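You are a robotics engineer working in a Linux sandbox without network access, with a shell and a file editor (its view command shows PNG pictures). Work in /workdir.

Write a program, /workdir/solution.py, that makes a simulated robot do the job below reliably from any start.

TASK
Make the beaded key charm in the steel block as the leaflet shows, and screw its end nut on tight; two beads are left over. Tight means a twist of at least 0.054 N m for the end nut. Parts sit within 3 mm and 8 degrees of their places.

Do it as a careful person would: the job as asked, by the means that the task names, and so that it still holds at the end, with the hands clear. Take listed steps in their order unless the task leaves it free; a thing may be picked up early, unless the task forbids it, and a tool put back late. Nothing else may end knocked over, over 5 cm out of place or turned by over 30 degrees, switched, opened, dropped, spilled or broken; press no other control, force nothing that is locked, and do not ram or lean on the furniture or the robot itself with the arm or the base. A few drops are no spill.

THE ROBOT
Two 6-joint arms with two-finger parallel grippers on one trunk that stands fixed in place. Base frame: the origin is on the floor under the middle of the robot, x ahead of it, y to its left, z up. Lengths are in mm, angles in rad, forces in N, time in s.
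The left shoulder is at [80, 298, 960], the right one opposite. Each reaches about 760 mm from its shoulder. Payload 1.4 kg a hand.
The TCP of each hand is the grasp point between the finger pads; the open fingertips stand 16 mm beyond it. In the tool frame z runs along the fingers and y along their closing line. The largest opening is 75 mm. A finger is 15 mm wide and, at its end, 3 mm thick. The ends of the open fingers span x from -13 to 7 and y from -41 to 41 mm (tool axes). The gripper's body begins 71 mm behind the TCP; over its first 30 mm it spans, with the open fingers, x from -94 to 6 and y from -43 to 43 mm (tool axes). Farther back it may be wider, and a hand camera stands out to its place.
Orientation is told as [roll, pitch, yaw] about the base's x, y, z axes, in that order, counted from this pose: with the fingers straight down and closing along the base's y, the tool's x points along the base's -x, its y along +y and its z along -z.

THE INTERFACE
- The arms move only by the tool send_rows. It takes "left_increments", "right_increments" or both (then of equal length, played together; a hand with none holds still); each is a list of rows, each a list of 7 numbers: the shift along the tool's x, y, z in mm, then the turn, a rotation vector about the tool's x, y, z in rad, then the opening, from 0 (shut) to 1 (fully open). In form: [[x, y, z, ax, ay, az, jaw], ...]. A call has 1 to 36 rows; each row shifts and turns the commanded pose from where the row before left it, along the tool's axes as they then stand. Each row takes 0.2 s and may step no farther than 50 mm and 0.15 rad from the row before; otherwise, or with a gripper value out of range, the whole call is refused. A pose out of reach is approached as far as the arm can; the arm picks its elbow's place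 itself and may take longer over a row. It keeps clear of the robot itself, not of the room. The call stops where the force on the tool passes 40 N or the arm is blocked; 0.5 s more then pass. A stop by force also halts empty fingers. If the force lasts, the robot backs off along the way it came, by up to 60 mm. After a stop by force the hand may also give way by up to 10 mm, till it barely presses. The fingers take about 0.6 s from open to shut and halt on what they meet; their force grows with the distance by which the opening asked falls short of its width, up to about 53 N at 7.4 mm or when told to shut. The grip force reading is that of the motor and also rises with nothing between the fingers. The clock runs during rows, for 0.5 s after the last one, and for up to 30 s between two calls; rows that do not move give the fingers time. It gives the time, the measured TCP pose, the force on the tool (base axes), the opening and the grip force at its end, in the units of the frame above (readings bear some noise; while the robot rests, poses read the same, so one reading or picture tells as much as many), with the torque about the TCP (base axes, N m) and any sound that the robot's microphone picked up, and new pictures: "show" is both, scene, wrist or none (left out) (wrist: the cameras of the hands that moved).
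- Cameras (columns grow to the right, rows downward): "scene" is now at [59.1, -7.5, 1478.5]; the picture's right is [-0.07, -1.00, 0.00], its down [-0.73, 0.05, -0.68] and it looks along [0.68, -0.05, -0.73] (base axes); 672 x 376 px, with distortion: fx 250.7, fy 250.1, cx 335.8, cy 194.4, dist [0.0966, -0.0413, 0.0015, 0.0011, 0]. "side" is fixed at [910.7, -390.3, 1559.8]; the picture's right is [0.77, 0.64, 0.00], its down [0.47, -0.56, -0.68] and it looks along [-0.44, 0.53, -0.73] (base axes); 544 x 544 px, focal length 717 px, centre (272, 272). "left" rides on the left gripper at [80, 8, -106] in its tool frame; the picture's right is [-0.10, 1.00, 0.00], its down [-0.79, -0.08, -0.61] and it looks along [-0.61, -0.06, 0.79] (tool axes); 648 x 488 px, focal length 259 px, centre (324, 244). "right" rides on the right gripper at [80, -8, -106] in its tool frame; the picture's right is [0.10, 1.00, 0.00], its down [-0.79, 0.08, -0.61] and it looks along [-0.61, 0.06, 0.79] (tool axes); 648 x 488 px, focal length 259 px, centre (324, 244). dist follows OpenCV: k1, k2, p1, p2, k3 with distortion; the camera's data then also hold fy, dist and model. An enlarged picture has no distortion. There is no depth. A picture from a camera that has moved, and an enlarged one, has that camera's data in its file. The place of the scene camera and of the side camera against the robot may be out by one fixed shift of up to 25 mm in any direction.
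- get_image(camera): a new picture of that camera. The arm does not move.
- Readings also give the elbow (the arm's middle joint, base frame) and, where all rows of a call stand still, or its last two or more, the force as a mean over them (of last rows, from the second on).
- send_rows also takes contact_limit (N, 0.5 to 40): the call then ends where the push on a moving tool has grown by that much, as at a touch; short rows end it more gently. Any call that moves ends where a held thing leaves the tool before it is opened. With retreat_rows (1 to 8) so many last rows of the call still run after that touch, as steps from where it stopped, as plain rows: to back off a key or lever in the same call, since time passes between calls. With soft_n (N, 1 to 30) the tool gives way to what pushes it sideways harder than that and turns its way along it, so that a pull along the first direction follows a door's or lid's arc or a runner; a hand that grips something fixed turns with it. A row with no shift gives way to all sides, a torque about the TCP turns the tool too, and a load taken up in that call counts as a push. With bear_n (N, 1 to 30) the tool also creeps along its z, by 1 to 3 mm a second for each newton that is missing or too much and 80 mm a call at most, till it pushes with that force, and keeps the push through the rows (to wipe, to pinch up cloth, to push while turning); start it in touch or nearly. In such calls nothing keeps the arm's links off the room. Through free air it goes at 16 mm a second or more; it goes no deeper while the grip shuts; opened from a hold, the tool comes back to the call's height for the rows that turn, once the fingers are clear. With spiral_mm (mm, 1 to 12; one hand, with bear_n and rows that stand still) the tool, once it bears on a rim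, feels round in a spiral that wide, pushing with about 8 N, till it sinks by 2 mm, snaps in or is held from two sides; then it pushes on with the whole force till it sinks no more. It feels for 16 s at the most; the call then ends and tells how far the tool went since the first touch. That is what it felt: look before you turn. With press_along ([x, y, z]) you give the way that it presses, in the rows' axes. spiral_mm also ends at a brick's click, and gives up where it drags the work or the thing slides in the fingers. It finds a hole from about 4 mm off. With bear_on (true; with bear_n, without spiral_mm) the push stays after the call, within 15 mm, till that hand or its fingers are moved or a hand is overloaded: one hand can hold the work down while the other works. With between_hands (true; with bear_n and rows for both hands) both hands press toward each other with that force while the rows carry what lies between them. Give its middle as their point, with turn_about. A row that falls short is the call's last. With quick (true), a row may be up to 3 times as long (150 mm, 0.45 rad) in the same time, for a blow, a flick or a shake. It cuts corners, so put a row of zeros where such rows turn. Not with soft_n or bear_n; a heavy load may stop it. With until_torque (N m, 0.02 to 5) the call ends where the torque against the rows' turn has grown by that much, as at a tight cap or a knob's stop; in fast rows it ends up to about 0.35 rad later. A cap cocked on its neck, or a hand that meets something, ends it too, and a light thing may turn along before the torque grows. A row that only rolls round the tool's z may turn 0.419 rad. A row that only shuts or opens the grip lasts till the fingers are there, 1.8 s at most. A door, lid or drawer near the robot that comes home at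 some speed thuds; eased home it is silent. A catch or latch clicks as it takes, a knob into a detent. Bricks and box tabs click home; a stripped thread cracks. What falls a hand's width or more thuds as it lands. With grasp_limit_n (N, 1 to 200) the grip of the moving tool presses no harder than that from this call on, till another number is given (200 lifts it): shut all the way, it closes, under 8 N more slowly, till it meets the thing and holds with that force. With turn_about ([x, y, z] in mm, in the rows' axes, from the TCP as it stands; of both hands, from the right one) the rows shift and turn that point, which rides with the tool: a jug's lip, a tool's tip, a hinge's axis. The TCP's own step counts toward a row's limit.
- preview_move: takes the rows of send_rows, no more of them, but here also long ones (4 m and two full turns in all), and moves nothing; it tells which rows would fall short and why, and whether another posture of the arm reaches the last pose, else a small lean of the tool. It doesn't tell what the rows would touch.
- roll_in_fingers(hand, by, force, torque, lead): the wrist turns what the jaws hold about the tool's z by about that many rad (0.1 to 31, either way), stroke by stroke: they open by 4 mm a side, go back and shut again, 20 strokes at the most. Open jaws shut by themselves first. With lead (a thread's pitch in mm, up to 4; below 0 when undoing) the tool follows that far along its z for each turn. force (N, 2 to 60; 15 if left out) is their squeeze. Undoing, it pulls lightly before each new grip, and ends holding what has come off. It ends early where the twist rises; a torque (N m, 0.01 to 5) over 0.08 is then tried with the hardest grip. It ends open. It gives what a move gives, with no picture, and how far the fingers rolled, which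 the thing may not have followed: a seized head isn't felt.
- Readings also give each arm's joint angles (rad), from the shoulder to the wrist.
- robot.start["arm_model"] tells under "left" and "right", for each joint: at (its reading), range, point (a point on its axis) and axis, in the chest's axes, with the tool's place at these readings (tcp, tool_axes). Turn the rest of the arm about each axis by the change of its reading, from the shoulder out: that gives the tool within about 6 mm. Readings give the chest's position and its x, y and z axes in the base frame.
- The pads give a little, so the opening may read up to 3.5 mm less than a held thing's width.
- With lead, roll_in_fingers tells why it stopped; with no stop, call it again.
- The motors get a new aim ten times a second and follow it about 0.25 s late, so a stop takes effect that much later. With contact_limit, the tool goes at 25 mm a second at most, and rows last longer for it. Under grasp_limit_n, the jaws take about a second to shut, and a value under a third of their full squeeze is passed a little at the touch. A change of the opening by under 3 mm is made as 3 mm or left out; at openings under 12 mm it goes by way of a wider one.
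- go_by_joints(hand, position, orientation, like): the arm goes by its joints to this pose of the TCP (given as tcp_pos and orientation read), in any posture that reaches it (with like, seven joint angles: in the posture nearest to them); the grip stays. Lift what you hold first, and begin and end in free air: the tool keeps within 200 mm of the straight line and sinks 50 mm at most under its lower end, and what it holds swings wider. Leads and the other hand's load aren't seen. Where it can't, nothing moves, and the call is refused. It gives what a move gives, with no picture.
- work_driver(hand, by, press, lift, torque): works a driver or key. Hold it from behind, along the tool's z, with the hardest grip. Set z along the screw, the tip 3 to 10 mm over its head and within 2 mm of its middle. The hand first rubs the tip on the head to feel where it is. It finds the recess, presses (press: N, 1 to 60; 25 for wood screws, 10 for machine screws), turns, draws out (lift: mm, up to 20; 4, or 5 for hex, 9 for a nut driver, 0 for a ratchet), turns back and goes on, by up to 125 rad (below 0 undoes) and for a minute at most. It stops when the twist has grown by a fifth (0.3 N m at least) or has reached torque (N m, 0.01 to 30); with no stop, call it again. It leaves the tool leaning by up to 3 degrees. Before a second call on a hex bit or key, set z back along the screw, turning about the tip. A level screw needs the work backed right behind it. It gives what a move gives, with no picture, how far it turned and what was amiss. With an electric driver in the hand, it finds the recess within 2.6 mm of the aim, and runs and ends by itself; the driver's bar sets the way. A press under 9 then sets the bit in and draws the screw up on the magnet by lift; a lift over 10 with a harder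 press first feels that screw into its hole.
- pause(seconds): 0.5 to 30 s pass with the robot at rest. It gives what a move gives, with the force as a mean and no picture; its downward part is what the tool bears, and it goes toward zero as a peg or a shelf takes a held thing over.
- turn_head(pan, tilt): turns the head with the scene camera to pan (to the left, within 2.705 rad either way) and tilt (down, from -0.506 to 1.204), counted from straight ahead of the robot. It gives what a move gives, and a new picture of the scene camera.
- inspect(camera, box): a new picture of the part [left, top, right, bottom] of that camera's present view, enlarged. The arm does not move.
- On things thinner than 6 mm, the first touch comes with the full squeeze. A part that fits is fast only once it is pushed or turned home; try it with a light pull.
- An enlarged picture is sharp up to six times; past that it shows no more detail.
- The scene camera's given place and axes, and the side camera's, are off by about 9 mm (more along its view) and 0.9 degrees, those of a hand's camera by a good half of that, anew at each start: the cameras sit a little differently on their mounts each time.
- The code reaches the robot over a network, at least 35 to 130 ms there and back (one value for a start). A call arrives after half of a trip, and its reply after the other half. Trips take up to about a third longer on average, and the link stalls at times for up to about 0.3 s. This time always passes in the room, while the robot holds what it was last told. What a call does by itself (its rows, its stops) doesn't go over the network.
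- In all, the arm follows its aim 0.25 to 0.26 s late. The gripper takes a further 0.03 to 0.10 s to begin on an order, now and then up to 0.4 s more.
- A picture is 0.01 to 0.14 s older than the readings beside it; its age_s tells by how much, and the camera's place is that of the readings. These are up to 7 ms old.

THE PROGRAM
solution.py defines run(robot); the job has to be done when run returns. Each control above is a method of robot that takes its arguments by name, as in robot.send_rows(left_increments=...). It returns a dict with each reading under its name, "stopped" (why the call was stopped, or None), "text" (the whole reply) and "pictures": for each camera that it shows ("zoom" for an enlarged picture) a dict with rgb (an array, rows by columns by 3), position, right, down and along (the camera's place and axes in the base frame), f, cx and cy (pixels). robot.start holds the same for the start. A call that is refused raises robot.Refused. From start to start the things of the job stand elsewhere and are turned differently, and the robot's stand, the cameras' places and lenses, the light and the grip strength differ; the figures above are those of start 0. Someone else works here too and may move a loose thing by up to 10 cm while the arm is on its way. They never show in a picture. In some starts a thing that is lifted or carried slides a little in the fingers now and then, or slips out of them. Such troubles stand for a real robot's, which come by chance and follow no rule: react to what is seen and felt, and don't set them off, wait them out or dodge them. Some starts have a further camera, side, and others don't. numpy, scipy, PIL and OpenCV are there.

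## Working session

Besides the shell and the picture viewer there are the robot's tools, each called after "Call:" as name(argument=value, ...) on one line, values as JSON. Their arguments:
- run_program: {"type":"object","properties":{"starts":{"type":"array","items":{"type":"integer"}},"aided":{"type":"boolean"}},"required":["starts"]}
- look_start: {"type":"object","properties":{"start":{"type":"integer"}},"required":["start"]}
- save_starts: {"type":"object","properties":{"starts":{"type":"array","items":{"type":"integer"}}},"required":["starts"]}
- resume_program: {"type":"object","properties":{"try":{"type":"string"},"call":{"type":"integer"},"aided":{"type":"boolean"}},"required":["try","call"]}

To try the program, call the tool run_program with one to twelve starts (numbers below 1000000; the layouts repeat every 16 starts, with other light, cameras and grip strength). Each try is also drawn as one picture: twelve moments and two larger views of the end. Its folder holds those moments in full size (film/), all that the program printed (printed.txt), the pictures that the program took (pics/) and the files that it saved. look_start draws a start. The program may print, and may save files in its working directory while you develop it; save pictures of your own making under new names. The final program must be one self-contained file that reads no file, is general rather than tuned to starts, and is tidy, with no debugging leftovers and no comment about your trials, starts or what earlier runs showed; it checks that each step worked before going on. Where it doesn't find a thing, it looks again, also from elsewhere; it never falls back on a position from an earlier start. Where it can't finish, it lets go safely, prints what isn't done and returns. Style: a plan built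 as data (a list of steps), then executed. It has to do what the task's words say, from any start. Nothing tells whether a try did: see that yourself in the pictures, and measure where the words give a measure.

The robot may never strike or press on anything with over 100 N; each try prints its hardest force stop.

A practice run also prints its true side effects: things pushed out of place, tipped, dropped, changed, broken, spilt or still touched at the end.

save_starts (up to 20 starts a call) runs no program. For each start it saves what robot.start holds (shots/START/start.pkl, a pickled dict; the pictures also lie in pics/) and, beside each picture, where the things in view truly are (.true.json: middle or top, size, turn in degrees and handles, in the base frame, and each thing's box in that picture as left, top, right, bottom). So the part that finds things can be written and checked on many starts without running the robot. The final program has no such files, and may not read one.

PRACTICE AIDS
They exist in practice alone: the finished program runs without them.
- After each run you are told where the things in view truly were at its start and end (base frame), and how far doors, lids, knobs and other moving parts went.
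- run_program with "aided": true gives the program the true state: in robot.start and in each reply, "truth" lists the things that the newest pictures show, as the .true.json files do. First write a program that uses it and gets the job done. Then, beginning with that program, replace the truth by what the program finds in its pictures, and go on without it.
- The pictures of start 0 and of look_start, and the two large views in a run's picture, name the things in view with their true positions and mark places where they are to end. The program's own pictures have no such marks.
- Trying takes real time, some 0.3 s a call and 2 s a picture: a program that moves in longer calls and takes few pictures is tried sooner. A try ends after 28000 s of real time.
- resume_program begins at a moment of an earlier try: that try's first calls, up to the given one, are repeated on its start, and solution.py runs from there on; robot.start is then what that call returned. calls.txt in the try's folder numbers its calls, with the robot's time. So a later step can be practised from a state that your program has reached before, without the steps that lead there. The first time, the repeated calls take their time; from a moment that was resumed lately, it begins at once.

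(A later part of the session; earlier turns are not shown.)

```bash
cd /workdir; cp -r src dev/src_032; ls; ls runs | tail -30; wc -l src/*.py
```

```text
dev
exp
pics
runs
shots
solution.py
src
start0
tools
view
028_start36
028_start39
028_start42
029_start49
029_start52
029_start55
029_start56
029_start58
029_start59
029_start61
029_start62
030_start61
031_start49
031_start52
031_start58
031_start61
031_start62
031_start75
032_start80
032_start81
032_start82
032_start83
032_start84
032_start85
032_start86
032_start87
032_start88
032_start89
032_start90
032_start91
   213 src/10_geometry.py
   343 src/20_vision.py
   132 src/30_things.py
   175 src/40_survey.py
    86 src/50_calibration.py
   202 src/60_room.py
   318 src/70_arm.py
   294 src/80_plan.py
   488 src/90_job.py
    58 src/95_run.py
  2309 total
```

```bash
cd /workdir
cat src/10_geometry.py src/20_vision.py
```

```text
"""Makes the beaded key charm: bar into the block, seven beads onto it, end nut screwed tight.

The head camera finds the things. Each arm's true geometry is then measured against the block and
the boards. Every part is measured again from close by before it is taken, and once more in the
fingers, by both hand cameras, before it is put in its place. Lengths are in mm.
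"""
from dataclasses import dataclass, field
from functools import cached_property, lru_cache

import cv2
import numpy as np
from numpy.lib.stride_tricks import sliding_window_view
from scipy.optimize import linear_sum_assignment
from scipy.spatial.distance import cdist
from scipy.spatial.transform import Rotation

# ---------------------------------------------------------------------------------- geometry

EYE = np.eye(3)
UP = EYE[2]
DOWNWARD = np.diag([-1.0, 1.0, -1.0])
TABLE = 740.0
rad = np.radians


class Trouble(Exception):
    """A step did not work; it may work when it is tried afresh."""


class Setback(Trouble):
    """The step before has come undone."""


def norm(v):
    return np.linalg.norm(v, axis=-1)


def unit(v):
    return v / np.maximum(norm(v), 1e-9)[..., None]


def dot(a, b):
    return (a * b).sum(-1)


def rotate(R, v):
    return np.einsum('...ij,...j->...i', R, v)


def about(axis, angle):
    """Turns about the x (0), y (1) or z (2) axis, by one angle or by an array of them."""
    R = np.zeros(np.shape(angle) + (3, 3))
    i, j = (axis + 1) % 3, (axis + 2) % 3
    R[..., axis, axis] = 1
    R[..., i, i] = R[..., j, j] = np.cos(angle)
    R[..., j, i] = np.sin(angle)
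    R[..., i, j] = -R[..., j, i]
    return R


def turn(vector):
    return Rotation.from_rotvec(vector).as_matrix()


def turn_of(R):
    return Rotation.from_matrix(R).as_rotvec()


def swing(a, b):
    """The shortest turn that takes the direction a to the direction b."""
    axis = np.cross(a, b)
    return turn(unit(axis) * np.arctan2(norm(axis), dot(a, b))[..., None])


def degrees_between(a, b):
    return np.degrees(np.arccos(np.clip(dot(unit(a), unit(b)), -1, 1)))


def heading(v):
    return np.arctan2(v[..., 1], v[..., 0])


def hand(yaw, lean, roll=0.0):
    """Tool axes for fingers that lean out of the vertical toward the heading yaw (all in rad)."""
    return about(2, yaw) @ about(1, -np.asarray(lean)) @ about(0, roll) @ DOWNWARD


def grid(*ranges):
    """All combinations of the ranges, as one flat array for each."""
    return [g.ravel() for g in np.meshgrid(*ranges, indexing='ij')]


class Pose:
    """A rigid frame, or an array of them: place p and axes R."""

    def __init__(self, p, R=EYE):
        p, R = np.asarray(p, float), np.asarray(R, float)
        count = np.broadcast_shapes(p.shape[:-1], R.shape[:-2])
        self.p, self.R = np.broadcast_to(p, count + (3,)), np.broadcast_to(R, count + (3, 3))

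    def __matmul__(self, other):
        return Pose(self.p + rotate(self.R, other.p), self.R @ other.R)

    def __getitem__(self, index):
        return Pose(self.p[index], self.R[index])

    def __len__(self):
        return len(self.p)

    @property
    def z(self):
        return self.R[..., 2]

    def inverse(self):
        back = np.swapaxes(self.R, -1, -2)
        return Pose(-rotate(back, self.p), back)

    def at(self, point):
        return self.p + rotate(self.R, np.asarray(point, float))

    def place(self, points):
        return self.p[..., None, :] + points @ np.swapaxes(self.R, -1, -2)

    def local(self, points):
        return (points - self.p) @ self.R

    def moved(self, shift):
        return Pose(self.p + shift, self.R)

    def turned(self, R, centre):
        return Pose(centre + rotate(R, self.p - centre), R @ self.R)

    def nudged(self, step):
        """Shifted by step[:3] and turned by step[3:], both in the frame's own axes."""
        return self @ Pose(step[:3], turn(step[3:]))

    def toward(self, other, share):
        return Pose(self.p + share * (other.p - self.p), self.R @ turn(share * turn_of(self.R.T @ other.R)))


# ---------------------------------------------------------------------------------- the arms

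SIDES = {'left': 1, 'right': -1}
SHOULDER, UPPER_ARM, FOREARM, WRIST = 20.0, 264.0, np.array([245.0, 0, 60]), 74.0
FLANGE_TO_TCP = np.array([-44.0, 0, -166.3])
JOINT_LOW = np.array([-2.0, -1.536, -1.536, -3.107, -1.536, -2.059])
JOINT_HIGH = np.array([2.0, 2.059, 1.3, -0.035, 1.536, 2.059])
FULL_OPENING = 75.0


def arm_base(side):
    return np.array([60.0, 300.0 * SIDES[side], 960.0])


def arm_chain(side, q):
    """Shoulder, elbow, both wrist joints and the tool's pose at the joint angles q."""
    R = about(2, q[..., 0])
    points = [arm_base(side) + SHOULDER * R[..., 0]]
    for joint, link in ((1, UPPER_ARM * UP), (2, FOREARM), (3, -WRIST * UP)):
        R = R @ about(1, q[..., joint])
        points.append(points[-1] + R @ link)
    R = R @ about(0, q[..., 4]) @ about(2, q[..., 5])
    return points, Pose(points[-1] + R @ FLANGE_TO_TCP, R @ DOWNWARD)


def tool_at(side, q):
    return arm_chain(side, q)[1]


def joints_for(side, tool):
    """Joint angles, elbow up, that put the tool at a pose; nan where it is out of reach."""
    wrist = tool.at(FLANGE_TO_TCP) - arm_base(side)
    yaw = heading(wrist)
    M = about(2, -yaw) @ tool.R @ DOWNWARD
    pitch = np.arctan2(M[..., 0, 2], M[..., 2, 2])
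    out = norm(wrist[..., :2]) - SHOULDER + WRIST * np.sin(pitch)
    rise = wrist[..., 2] + WRIST * np.cos(pitch)
    forearm = norm(FOREARM)
    cosine = (out ** 2 + rise ** 2 - UPPER_ARM ** 2 - forearm ** 2) / (2 * UPPER_ARM * forearm)
    bend = np.arccos(np.where(np.abs(cosine) <= 1, cosine, np.nan))
    shoulder = np.arctan2(out, rise) - np.arctan2(forearm * np.sin(bend), UPPER_ARM + forearm * np.cos(bend))
    elbow = bend - np.arctan2(FOREARM[0], FOREARM[2])
    return np.stack([yaw, shoulder, elbow, pitch - shoulder - elbow, np.arcsin(np.clip(-M[..., 1, 2], -1, 1)),
                     np.arctan2(M[..., 1, 0], M[..., 1, 1])], -1)


def joint_room(q, stretched=-0.95):
    """How far, in rad, the tightest joint is from its limit, or the elbow from the angle that counts as stretched."""
    low = np.where(np.arange(6) == 2, stretched, JOINT_LOW)
    return np.nan_to_num(np.minimum(q - low, JOINT_HIGH - q).min(-1), nan=-1.0)


@dataclass
class Calibration:
    """How an arm truly stands against what its readings tell, and where its camera (eye) sits on the tool."""
    side: str
    eye: Pose
    errors: np.ndarray = field(default_factory=lambda: np.zeros(17))
    SPREAD = np.r_[rad([1, 1, 1, 3, 3, 3]), 10, 10, 10, rad([0.6, 0.6]), 2.5, 2.5, 2.5, rad([0.5, 0.5, 0.5])]

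    def __post_init__(self):
        self.offsets, shift, tilt, slip, twist = np.split(self.errors, [6, 9, 11, 14])
        self.base = Pose(shift).turned(turn([*tilt, 0]), arm_base(self.side))
        self.twist = Pose(slip, turn(twist))

    def tool(self, q):
        return self.base @ tool_at(self.side, q + self.offsets) @ self.twist

    def joints(self, tool):
        return joints_for(self.side, self.base.inverse() @ tool @ self.twist.inverse()) - self.offsets

    def camera(self, q):
        return self.tool(q) @ self.eye


# ---------------------------------------------------------------------------------- pictures

CHANNELS = np.array([[1 / 3, 1 / 3, 1 / 3], [0.7, -0.7, 0], [0.35, 0.35, -0.7]], np.float32)
DIRECTIONS = 24
FAINT = 0.06


def sample(image, uv):
    """The image between its pixels; zero outside it."""
    shape = uv.shape[:-1] + image.shape[2:]
    if not uv.size:
        return np.zeros(shape)
    return cv2.remap(image, uv.reshape(len(uv), -1, 2).astype(np.float32), None, cv2.INTER_LINEAR).reshape(shape)


def camera_pose(picture):
    axes = np.array([picture['right'], picture['down'], picture['along']], float).T
    left, _, right = np.linalg.svd(axes)
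    return Pose(picture['position'], left @ right)


class View:
    """A picture without distortion, the pose of its camera, and which of its pixels are of use."""

    def __init__(self, rgb, pose, f, centre, free=None):
        self.rgb, self.pose, self.f, self.centre = rgb, pose, f, np.asarray(centre, float)
        self.free = np.ones(rgb.shape[:2], np.float32) if free is None else free

    @classmethod
    def of(cls, picture, pose):
        return cls(picture['rgb'].astype(np.float32), pose, picture['f'], [picture['cx'] - 0.5, picture['cy'] - 0.5])

    def project(self, points):
        local = self.pose.local(points)
        return self.centre + self.f * local[..., :2] / np.maximum(local[..., 2:], 1)

    def ray(self, uv):
        flat = (uv - self.centre) / self.f
        return np.concatenate([flat, np.ones_like(flat[..., :1])], -1) @ self.pose.R.T

    def on_level(self, uv, height):
        ray = self.ray(uv)
        return self.pose.p + ray * ((height - self.pose.p[2]) / np.minimum(ray[..., 2], -1e-3))[..., None]

    def scale(self, point):
        """Pixels to the mm at that point."""
        return self.f / max(self.pose.local(point)[2], 1.0)

    def shows(self, points):
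        return sample(self.free, self.project(np.reshape(points, (-1, 3)))) > 0.5

    def without(self, solids, margin):
        """The view less the pixels that these convex things, grown by a margin in mm, take."""
        free = self.free.copy()
        for solid in solids:
            solid = solid[self.pose.local(solid)[:, 2] > 5]
            if len(solid) > 2:
                outline = cv2.convexHull(np.round(self.project(solid)).astype(np.int32))
                cv2.fillConvexPoly(free, outline, 0)
                cv2.polylines(free, [outline], True, 0, int(2 * margin * self.scale(solid.mean(0))) + 1)
        return View(self.rgb, self.pose, self.f, self.centre, free)

    def patch(self, point, size, scale, R=None):
        """What the camera would show round a point if it faced it, or had the axes R; size in mm."""
        R = swing(self.pose.z, unit(point - self.pose.p)) @ self.pose.R if R is None else R
        pose = Pose(self.pose.p, R)
        local = pose.local(point)
        scale = min(scale, self.scale(point) * 1.3)
        width, height = (np.broadcast_to(size, 2) * scale).astype(int)
        out = View(np.zeros((height, width, 3), np.float32), pose, scale * local[2],
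                   np.array([width, height]) / 2 - scale * local[:2])
        uv = self.project(pose.p + 100 * out.ray(np.stack(np.meshgrid(np.arange(width), np.arange(height)), -1)))
        blur = 0.4 * self.scale(point) / scale
        out.rgb = sample(cv2.GaussianBlur(self.rgb, (0, 0), blur) if blur > 0.5 else self.rgb, uv)
        out.free = (sample(self.free, uv) > 0.99).astype(np.float32)
        return out

    @cached_property
    def slopes(self):
        """The picture's gradients along u and v, scaled to the height of a step; and its brightness."""
        image = cv2.GaussianBlur(self.rgb @ CHANNELS.T, (0, 0), 0.8)
        usable = cv2.erode(self.free, np.ones((5, 5)))[..., None]
        du, dv = (0.4 * usable * cv2.Sobel(image, cv2.CV_32F, *order) for order in ((1, 0), (0, 1)))
        return du, dv, cv2.GaussianBlur(image[..., 0], (0, 0), 3) + 25

    @cached_property
    def evidence(self):
        """How much each pixel speaks for an edge: [any or bright side known, direction, v, u]."""
        du, dv, level = self.slopes
        total = np.sqrt(dot(du, du) + dot(dv, dv)) + 1e-6
        crest = cv2.dilate(total, np.ones((5, 5)))
        ridge = total / (crest + FAINT * level)
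        maps = np.empty((2, DIRECTIONS) + total.shape, np.float32)
        for k in range(DIRECTIONS):
            angle = 2 * np.pi * k / DIRECTIONS
            across = du * float(np.cos(angle)) + dv * float(np.sin(angle))
            maps[0, k] = ridge * (norm(across) / total) ** 8
            maps[1, k] = maps[0, k] * np.sign(across[..., 0])
        return (maps - 0.2) * self.free


# ---------------------------------------------------------------------------------- shapes

@dataclass
class Edges:
    """Short pieces of edge. A sided one is brighter to its right; faces tell when it is in sight."""
    ends: np.ndarray
    weight: np.ndarray
    sided: np.ndarray
    faces: np.ndarray

    def __getitem__(self, index):
        return Edges(self.ends[index], self.weight[index], self.sided[index], self.faces[index])

    @staticmethod
    def along(path, faces, weight=1.0, sided=False, step=1.0):
        """The pieces of a path of points, between faces with these normals (one pair for each leg)."""
        path = np.asarray(path, float)
        lengths = norm(np.diff(path, axis=0))
        marks = np.r_[0, np.cumsum(lengths)]
        at = np.linspace(0, marks[-1], max(int(marks[-1] / step), 1) + 1)
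        points = np.stack([np.interp(at, marks, column) for column in path.T], -1)
        legs = np.searchsorted(marks, (at[1:] + at[:-1]) / 2) - 1
        return Edges(np.stack([points[:-1], points[1:]], 1), np.full(len(legs), weight), np.full(len(legs), sided),
                     np.broadcast_to(faces, (len(lengths), 2, 3))[legs])

    @staticmethod
    def joined(many):
        return Edges(*(np.concatenate([getattr(e, name) for e in many]) for name in ('ends', 'weight', 'sided', 'faces')))


@dataclass
class Shape:
    """What can be seen of a thing: the outlines of convex solids, stacked along z, and marks such as creases."""
    solids: list
    marks: list = field(default_factory=list)
    step: float = 1.0
    dark: bool = False

    @cached_property
    def all_marks(self):
        return Edges.joined(self.marks)

    @cached_property
    def points(self):
        return np.concatenate(self.solids or [self.all_marks.ends[:, 0]])

    def edges(self, view, pose):
        """The pieces in sight, with their middles and normals in the picture; the weight goes by length."""
        eye, found, hulls = pose.local(view.pose.p), [], []
        for solid in self.solids:
            corners = view.project(pose.place(solid))
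            order = cv2.convexHull(corners.astype(np.float32), returnPoints=False)[:, 0]
            hulls.append(corners[np.r_[order, order[0]]])
            found.append(Edges.along(solid[np.r_[order, order[0]]], UP, sided=self.dark, step=self.step))
        if self.marks:
            marks = self.all_marks
            found.append(marks[dot(marks.faces, unit(eye - marks.ends[:, :1])).min(1) > 0.12])
        edges = Edges.joined(found)
        uv = view.project(pose.place(edges.ends))
        for solid, hull in zip(self.solids, hulls) if len(hulls) > 1 else ():
            low, high, z = solid[:, 2].min(), solid[:, 2].max(), edges.ends[:, 0, 2]
            beyond = (z < low + 0.01) & (eye[2] > low) | (z > high - 0.01) & (eye[2] < high)
            inside = dot(uv.mean(1)[:, None] - hull[1:], unit(np.diff(hull, axis=0)[:, ::-1] * [1, -1])).max(1) < -1
            edges, uv = edges[~(beyond & inside)], uv[~(beyond & inside)]
        run = uv[:, 1] - uv[:, 0]
        edges.weight = edges.weight * norm(run) / view.scale(pose.p)
        return edges, uv.mean(1), unit(run[:, ::-1] * [1, -1])


def ring(radius, z, sides=32):
    """A closed polygon about the z axis, clockwise from above; radius is that of its flats."""
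    angle = -2 * np.pi * (np.arange(sides + 1) + 0.5) / sides
    reach = radius / np.cos(np.pi / sides) if sides < 16 else radius
    return np.stack([reach * np.cos(angle), reach * np.sin(angle), np.full(sides + 1, z)], -1)


def rectangle(length, width, z):
    return ring(0.5, z, 4) * [length, width, 1]


def prism(length, width, low, high):
    return np.concatenate([rectangle(length, width, low), rectangle(length, width, high)])


def lathe(profile, sides=32):
    return np.concatenate([ring(radius, z, sides) for radius, z in profile])


def creases(rings, weight, step=1.0):
    """The creases of a solid that is made of these rings, from the bottom up, and has flat ends."""
    rings = np.array(rings)
    walls = unit(np.cross(np.diff(rings, axis=0)[:, :-1], np.diff(rings, axis=1)[:-1]))
    caps = np.broadcast_to(UP, walls.shape[1:])[None]
    normals = np.concatenate([-caps, walls, caps])
    marks = [Edges.along(path, np.stack(normals[k:k + 2], 1), weight, step=step) for k, path in enumerate(rings)]
    if walls.shape[1] < 16:
        marks += [Edges.along(rings[:, k], walls[:, [k - 1, k]], weight, step=step) for k in range(walls.shape[1])]
    return marks


def mouth(path, end, weight=1.5, step=0.7):
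    """The rim of a dark opening in the upper (end 1) or lower (-1) face."""
    return Edges.along(path[::end], end * UP, weight, True, step)


# ---------------------------------------------------------------------------------- finding and fitting

def search(view, shape, poses, reach):
    """Slides the shape over the picture by up to reach mm (or so far across and so far down), in each of the poses.

    Gives the best score for each, and the poses shifted to where they had it.
    """
    pixels = (np.broadcast_to(reach, 2) * view.scale(poses.p[0])).astype(int)
    padded = np.pad(view.evidence, [(0, 0), (0, 0)] + [(n + 1, n + 1) for n in pixels[::-1]])
    windows = sliding_window_view(padded, 2 * pixels[::-1] + 1, axis=(2, 3))
    limit = np.array(windows.shape[3:1:-1]) - 1
    scores, shifts = np.zeros(len(poses)), np.zeros((len(poses), 3))
    for k in range(len(poses)):
        edges, uv, normal = shape.edges(view, poses[k])
        u, v = np.clip(np.round(uv).astype(int) + 1, 0, limit).T
        direction = np.round(heading(normal) * DIRECTIONS / (2 * np.pi)).astype(int) % DIRECTIONS
        total = np.tensordot(edges.weight.astype(np.float32), windows[edges.sided.astype(int), direction, v, u], 1)
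        _, scores[k], _, where = cv2.minMaxLoc(total)
        shifts[k, :2] = (np.array(where) - pixels) / view.scale(poses.p[k])
    return scores, poses.moved(shifts @ view.pose.R.T)


@dataclass
class Match:
    """Points of a shape and the picture's edges that they belong on."""
    view: View
    points: np.ndarray
    targets: np.ndarray
    normals: np.ndarray
    weight: np.ndarray
    length: float

    def misses(self, pose):
        return dot(self.view.project(pose.place(self.points)) - self.targets, self.normals)

    def support(self, pose):
        """The length of edge, in mm, that the picture bears out."""
        return (self.weight * np.exp(-0.5 * self.misses(pose) ** 2)).sum()


def match(view, shape, pose, reach):
    """For each piece of the shape's edges, the likeliest edge in the picture within reach pixels."""
    edges, uv, normal = shape.edges(view, pose)
    steps = np.arange(-reach - 1, reach + 1.1, 0.5)
    line = uv[:, None] + steps[:, None] * normal[:, None]
    du, dv, level = (sample(image, line) for image in view.slopes)
    across = du * normal[:, None, :1] + dv * normal[:, None, 1:]
    strength = norm(across)
    merit = strength / (strength + FAINT * level + 1e-6) * (strength ** 2 / (dot(du, du) + dot(dv, dv) + 1e-6)) ** 4
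    merit[edges.sided[:, None] & (across[..., 0] < 0)] = 0
    before, here, after = strength[:, :-2], strength[:, 1:-1], strength[:, 2:]
    merit = merit[:, 1:-1] * ((here >= before) & (here > after))
    best = np.arange(len(uv)), (merit * np.exp(-0.5 * (steps[1:-1] / reach) ** 2)).argmax(1)
    offset = steps[1:-1][best[1]] + 0.25 * ((after - before) / np.maximum(2 * here - before - after, 1e-6))[best]
    return Match(view, edges.ends.mean(1), uv + offset[:, None] * normal, normal, edges.weight * merit[best],
                 (edges.weight * sample(view.free, uv)).sum())


def solve(misses, weight, x, spread, noise, rounds=3):
    """Robust least squares in x, which is expected near 0 with the given spread."""
    for _ in range(rounds):
        error = misses(x)
        slope = np.stack([misses(x + 1e-4 * s * e) - error for s, e in zip(spread, np.eye(len(x)))], 1) / 1e-4
        step = np.zeros(len(x))
        for _ in range(4):
            trust = weight / (noise ** 2 + (error + slope @ step) ** 2)
            step = -np.linalg.solve(slope.T @ (trust[:, None] * slope) + np.eye(len(x)),
                                    slope.T @ (trust * error) + x / spread)
        x = x + step * spread
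    return x


def fit(sights, poses, spread, reaches=(6, 4, 2.5, 1.5)):
    """Draws shapes onto the edges of pictures. sights are pairs of view and shape; poses(x) has a pose for each."""
    spread = np.asarray(spread, float)
    x = np.zeros(len(spread))
    for reach in reaches:
        matches = [match(view, shape, pose, reach) for (view, shape), pose in zip(sights, poses(x))]
        weight = np.concatenate([m.weight / (4 * shape.step) for m, (_, shape) in zip(matches, sights)])
        x = solve(lambda x: np.concatenate([m.misses(pose) for m, pose in zip(matches, poses(x))]),
                  weight, x, spread, reach / 3, rounds=1)
    return x, matches


@dataclass
class Seen:
    """A thing as several views show it: its pose in each, and the share of its edges that each bears out."""
    views: list
    poses: Pose
    quality: np.ndarray
    score: float

    @property
    def sights(self):
        return unit(self.poses.p - np.array([view.pose.p for view in self.views]))


def observe(views, shape, guesses, reach, freedom=0.12, tries=4):
    """Finds a shape, turned alike in all views, within reach mm of one of the guessed poses (one reach, or two for each view)."""
    points = guesses[::max(len(guesses) // 20, 1)].place(shape.points).reshape(-1, 3)
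    middle = (points.min(0) + points.max(0)) / 2
    size = 2 * (norm(points - middle).max() + np.max(reach) + 3)
    fine = [view.patch(middle, size, 6) for view in views]
    found = [search(view.patch(middle, size, 2.5), shape, guesses, its_reach)
             for view, its_reach in zip(fine, np.broadcast_to(reach, (len(views), 2)))]
    totals = sum(scores for scores, _ in found)
    results = []
    for _ in range(min(tries, len(guesses))):
        best = totals.argmax()
        totals[np.einsum('kij,ij->k', guesses.R, guesses.R[best]) > 1 + 2 * np.cos(2 * freedom)] -= 1e3
        start = Pose([poses.p[best] for _, poses in found], guesses.R[best])
        axes = np.array([view.pose.R for view in fine])

        def poses(x):
            return Pose(start.p + rotate(axes, x[3:].reshape(-1, 3)), turn(x[:3]) @ start.R)

        x, matches = fit([(view, shape) for view in fine], poses, np.r_[[freedom] * 3, [2, 2, 3] * len(views)])
        support = np.array([m.support(pose) for m, pose in zip(matches, poses(x))])
        length = np.array([m.length for m in matches])
        results.append(Seen(fine, poses(x), support / np.maximum(length, 20), (support - 0.2 * length).sum()))
    return max(results, key=lambda seen: seen.score)


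def fuse(points, directions, along, across):
    """The likeliest place, from points that are each known to within along in their direction and across else."""
    outer = directions[:, :, None] * directions[:, None, :]
    trust = outer / np.reshape(along, (-1, 1, 1)) ** 2 + (EYE - outer) / np.reshape(across, (-1, 1, 1)) ** 2
    return np.linalg.solve(trust.sum(0), rotate(trust, points).sum(0))


def triangulate(points, sights):
    """Where two lines of sight through these points cross as seen from above, and how high each is there."""
    ahead = np.linalg.solve(sights[:, :2].T * [1, -1], (points[1] - points[0])[:2])
    crossing = points + ahead[:, None] * sights
    return crossing[0, :2], crossing[:, 2]
```

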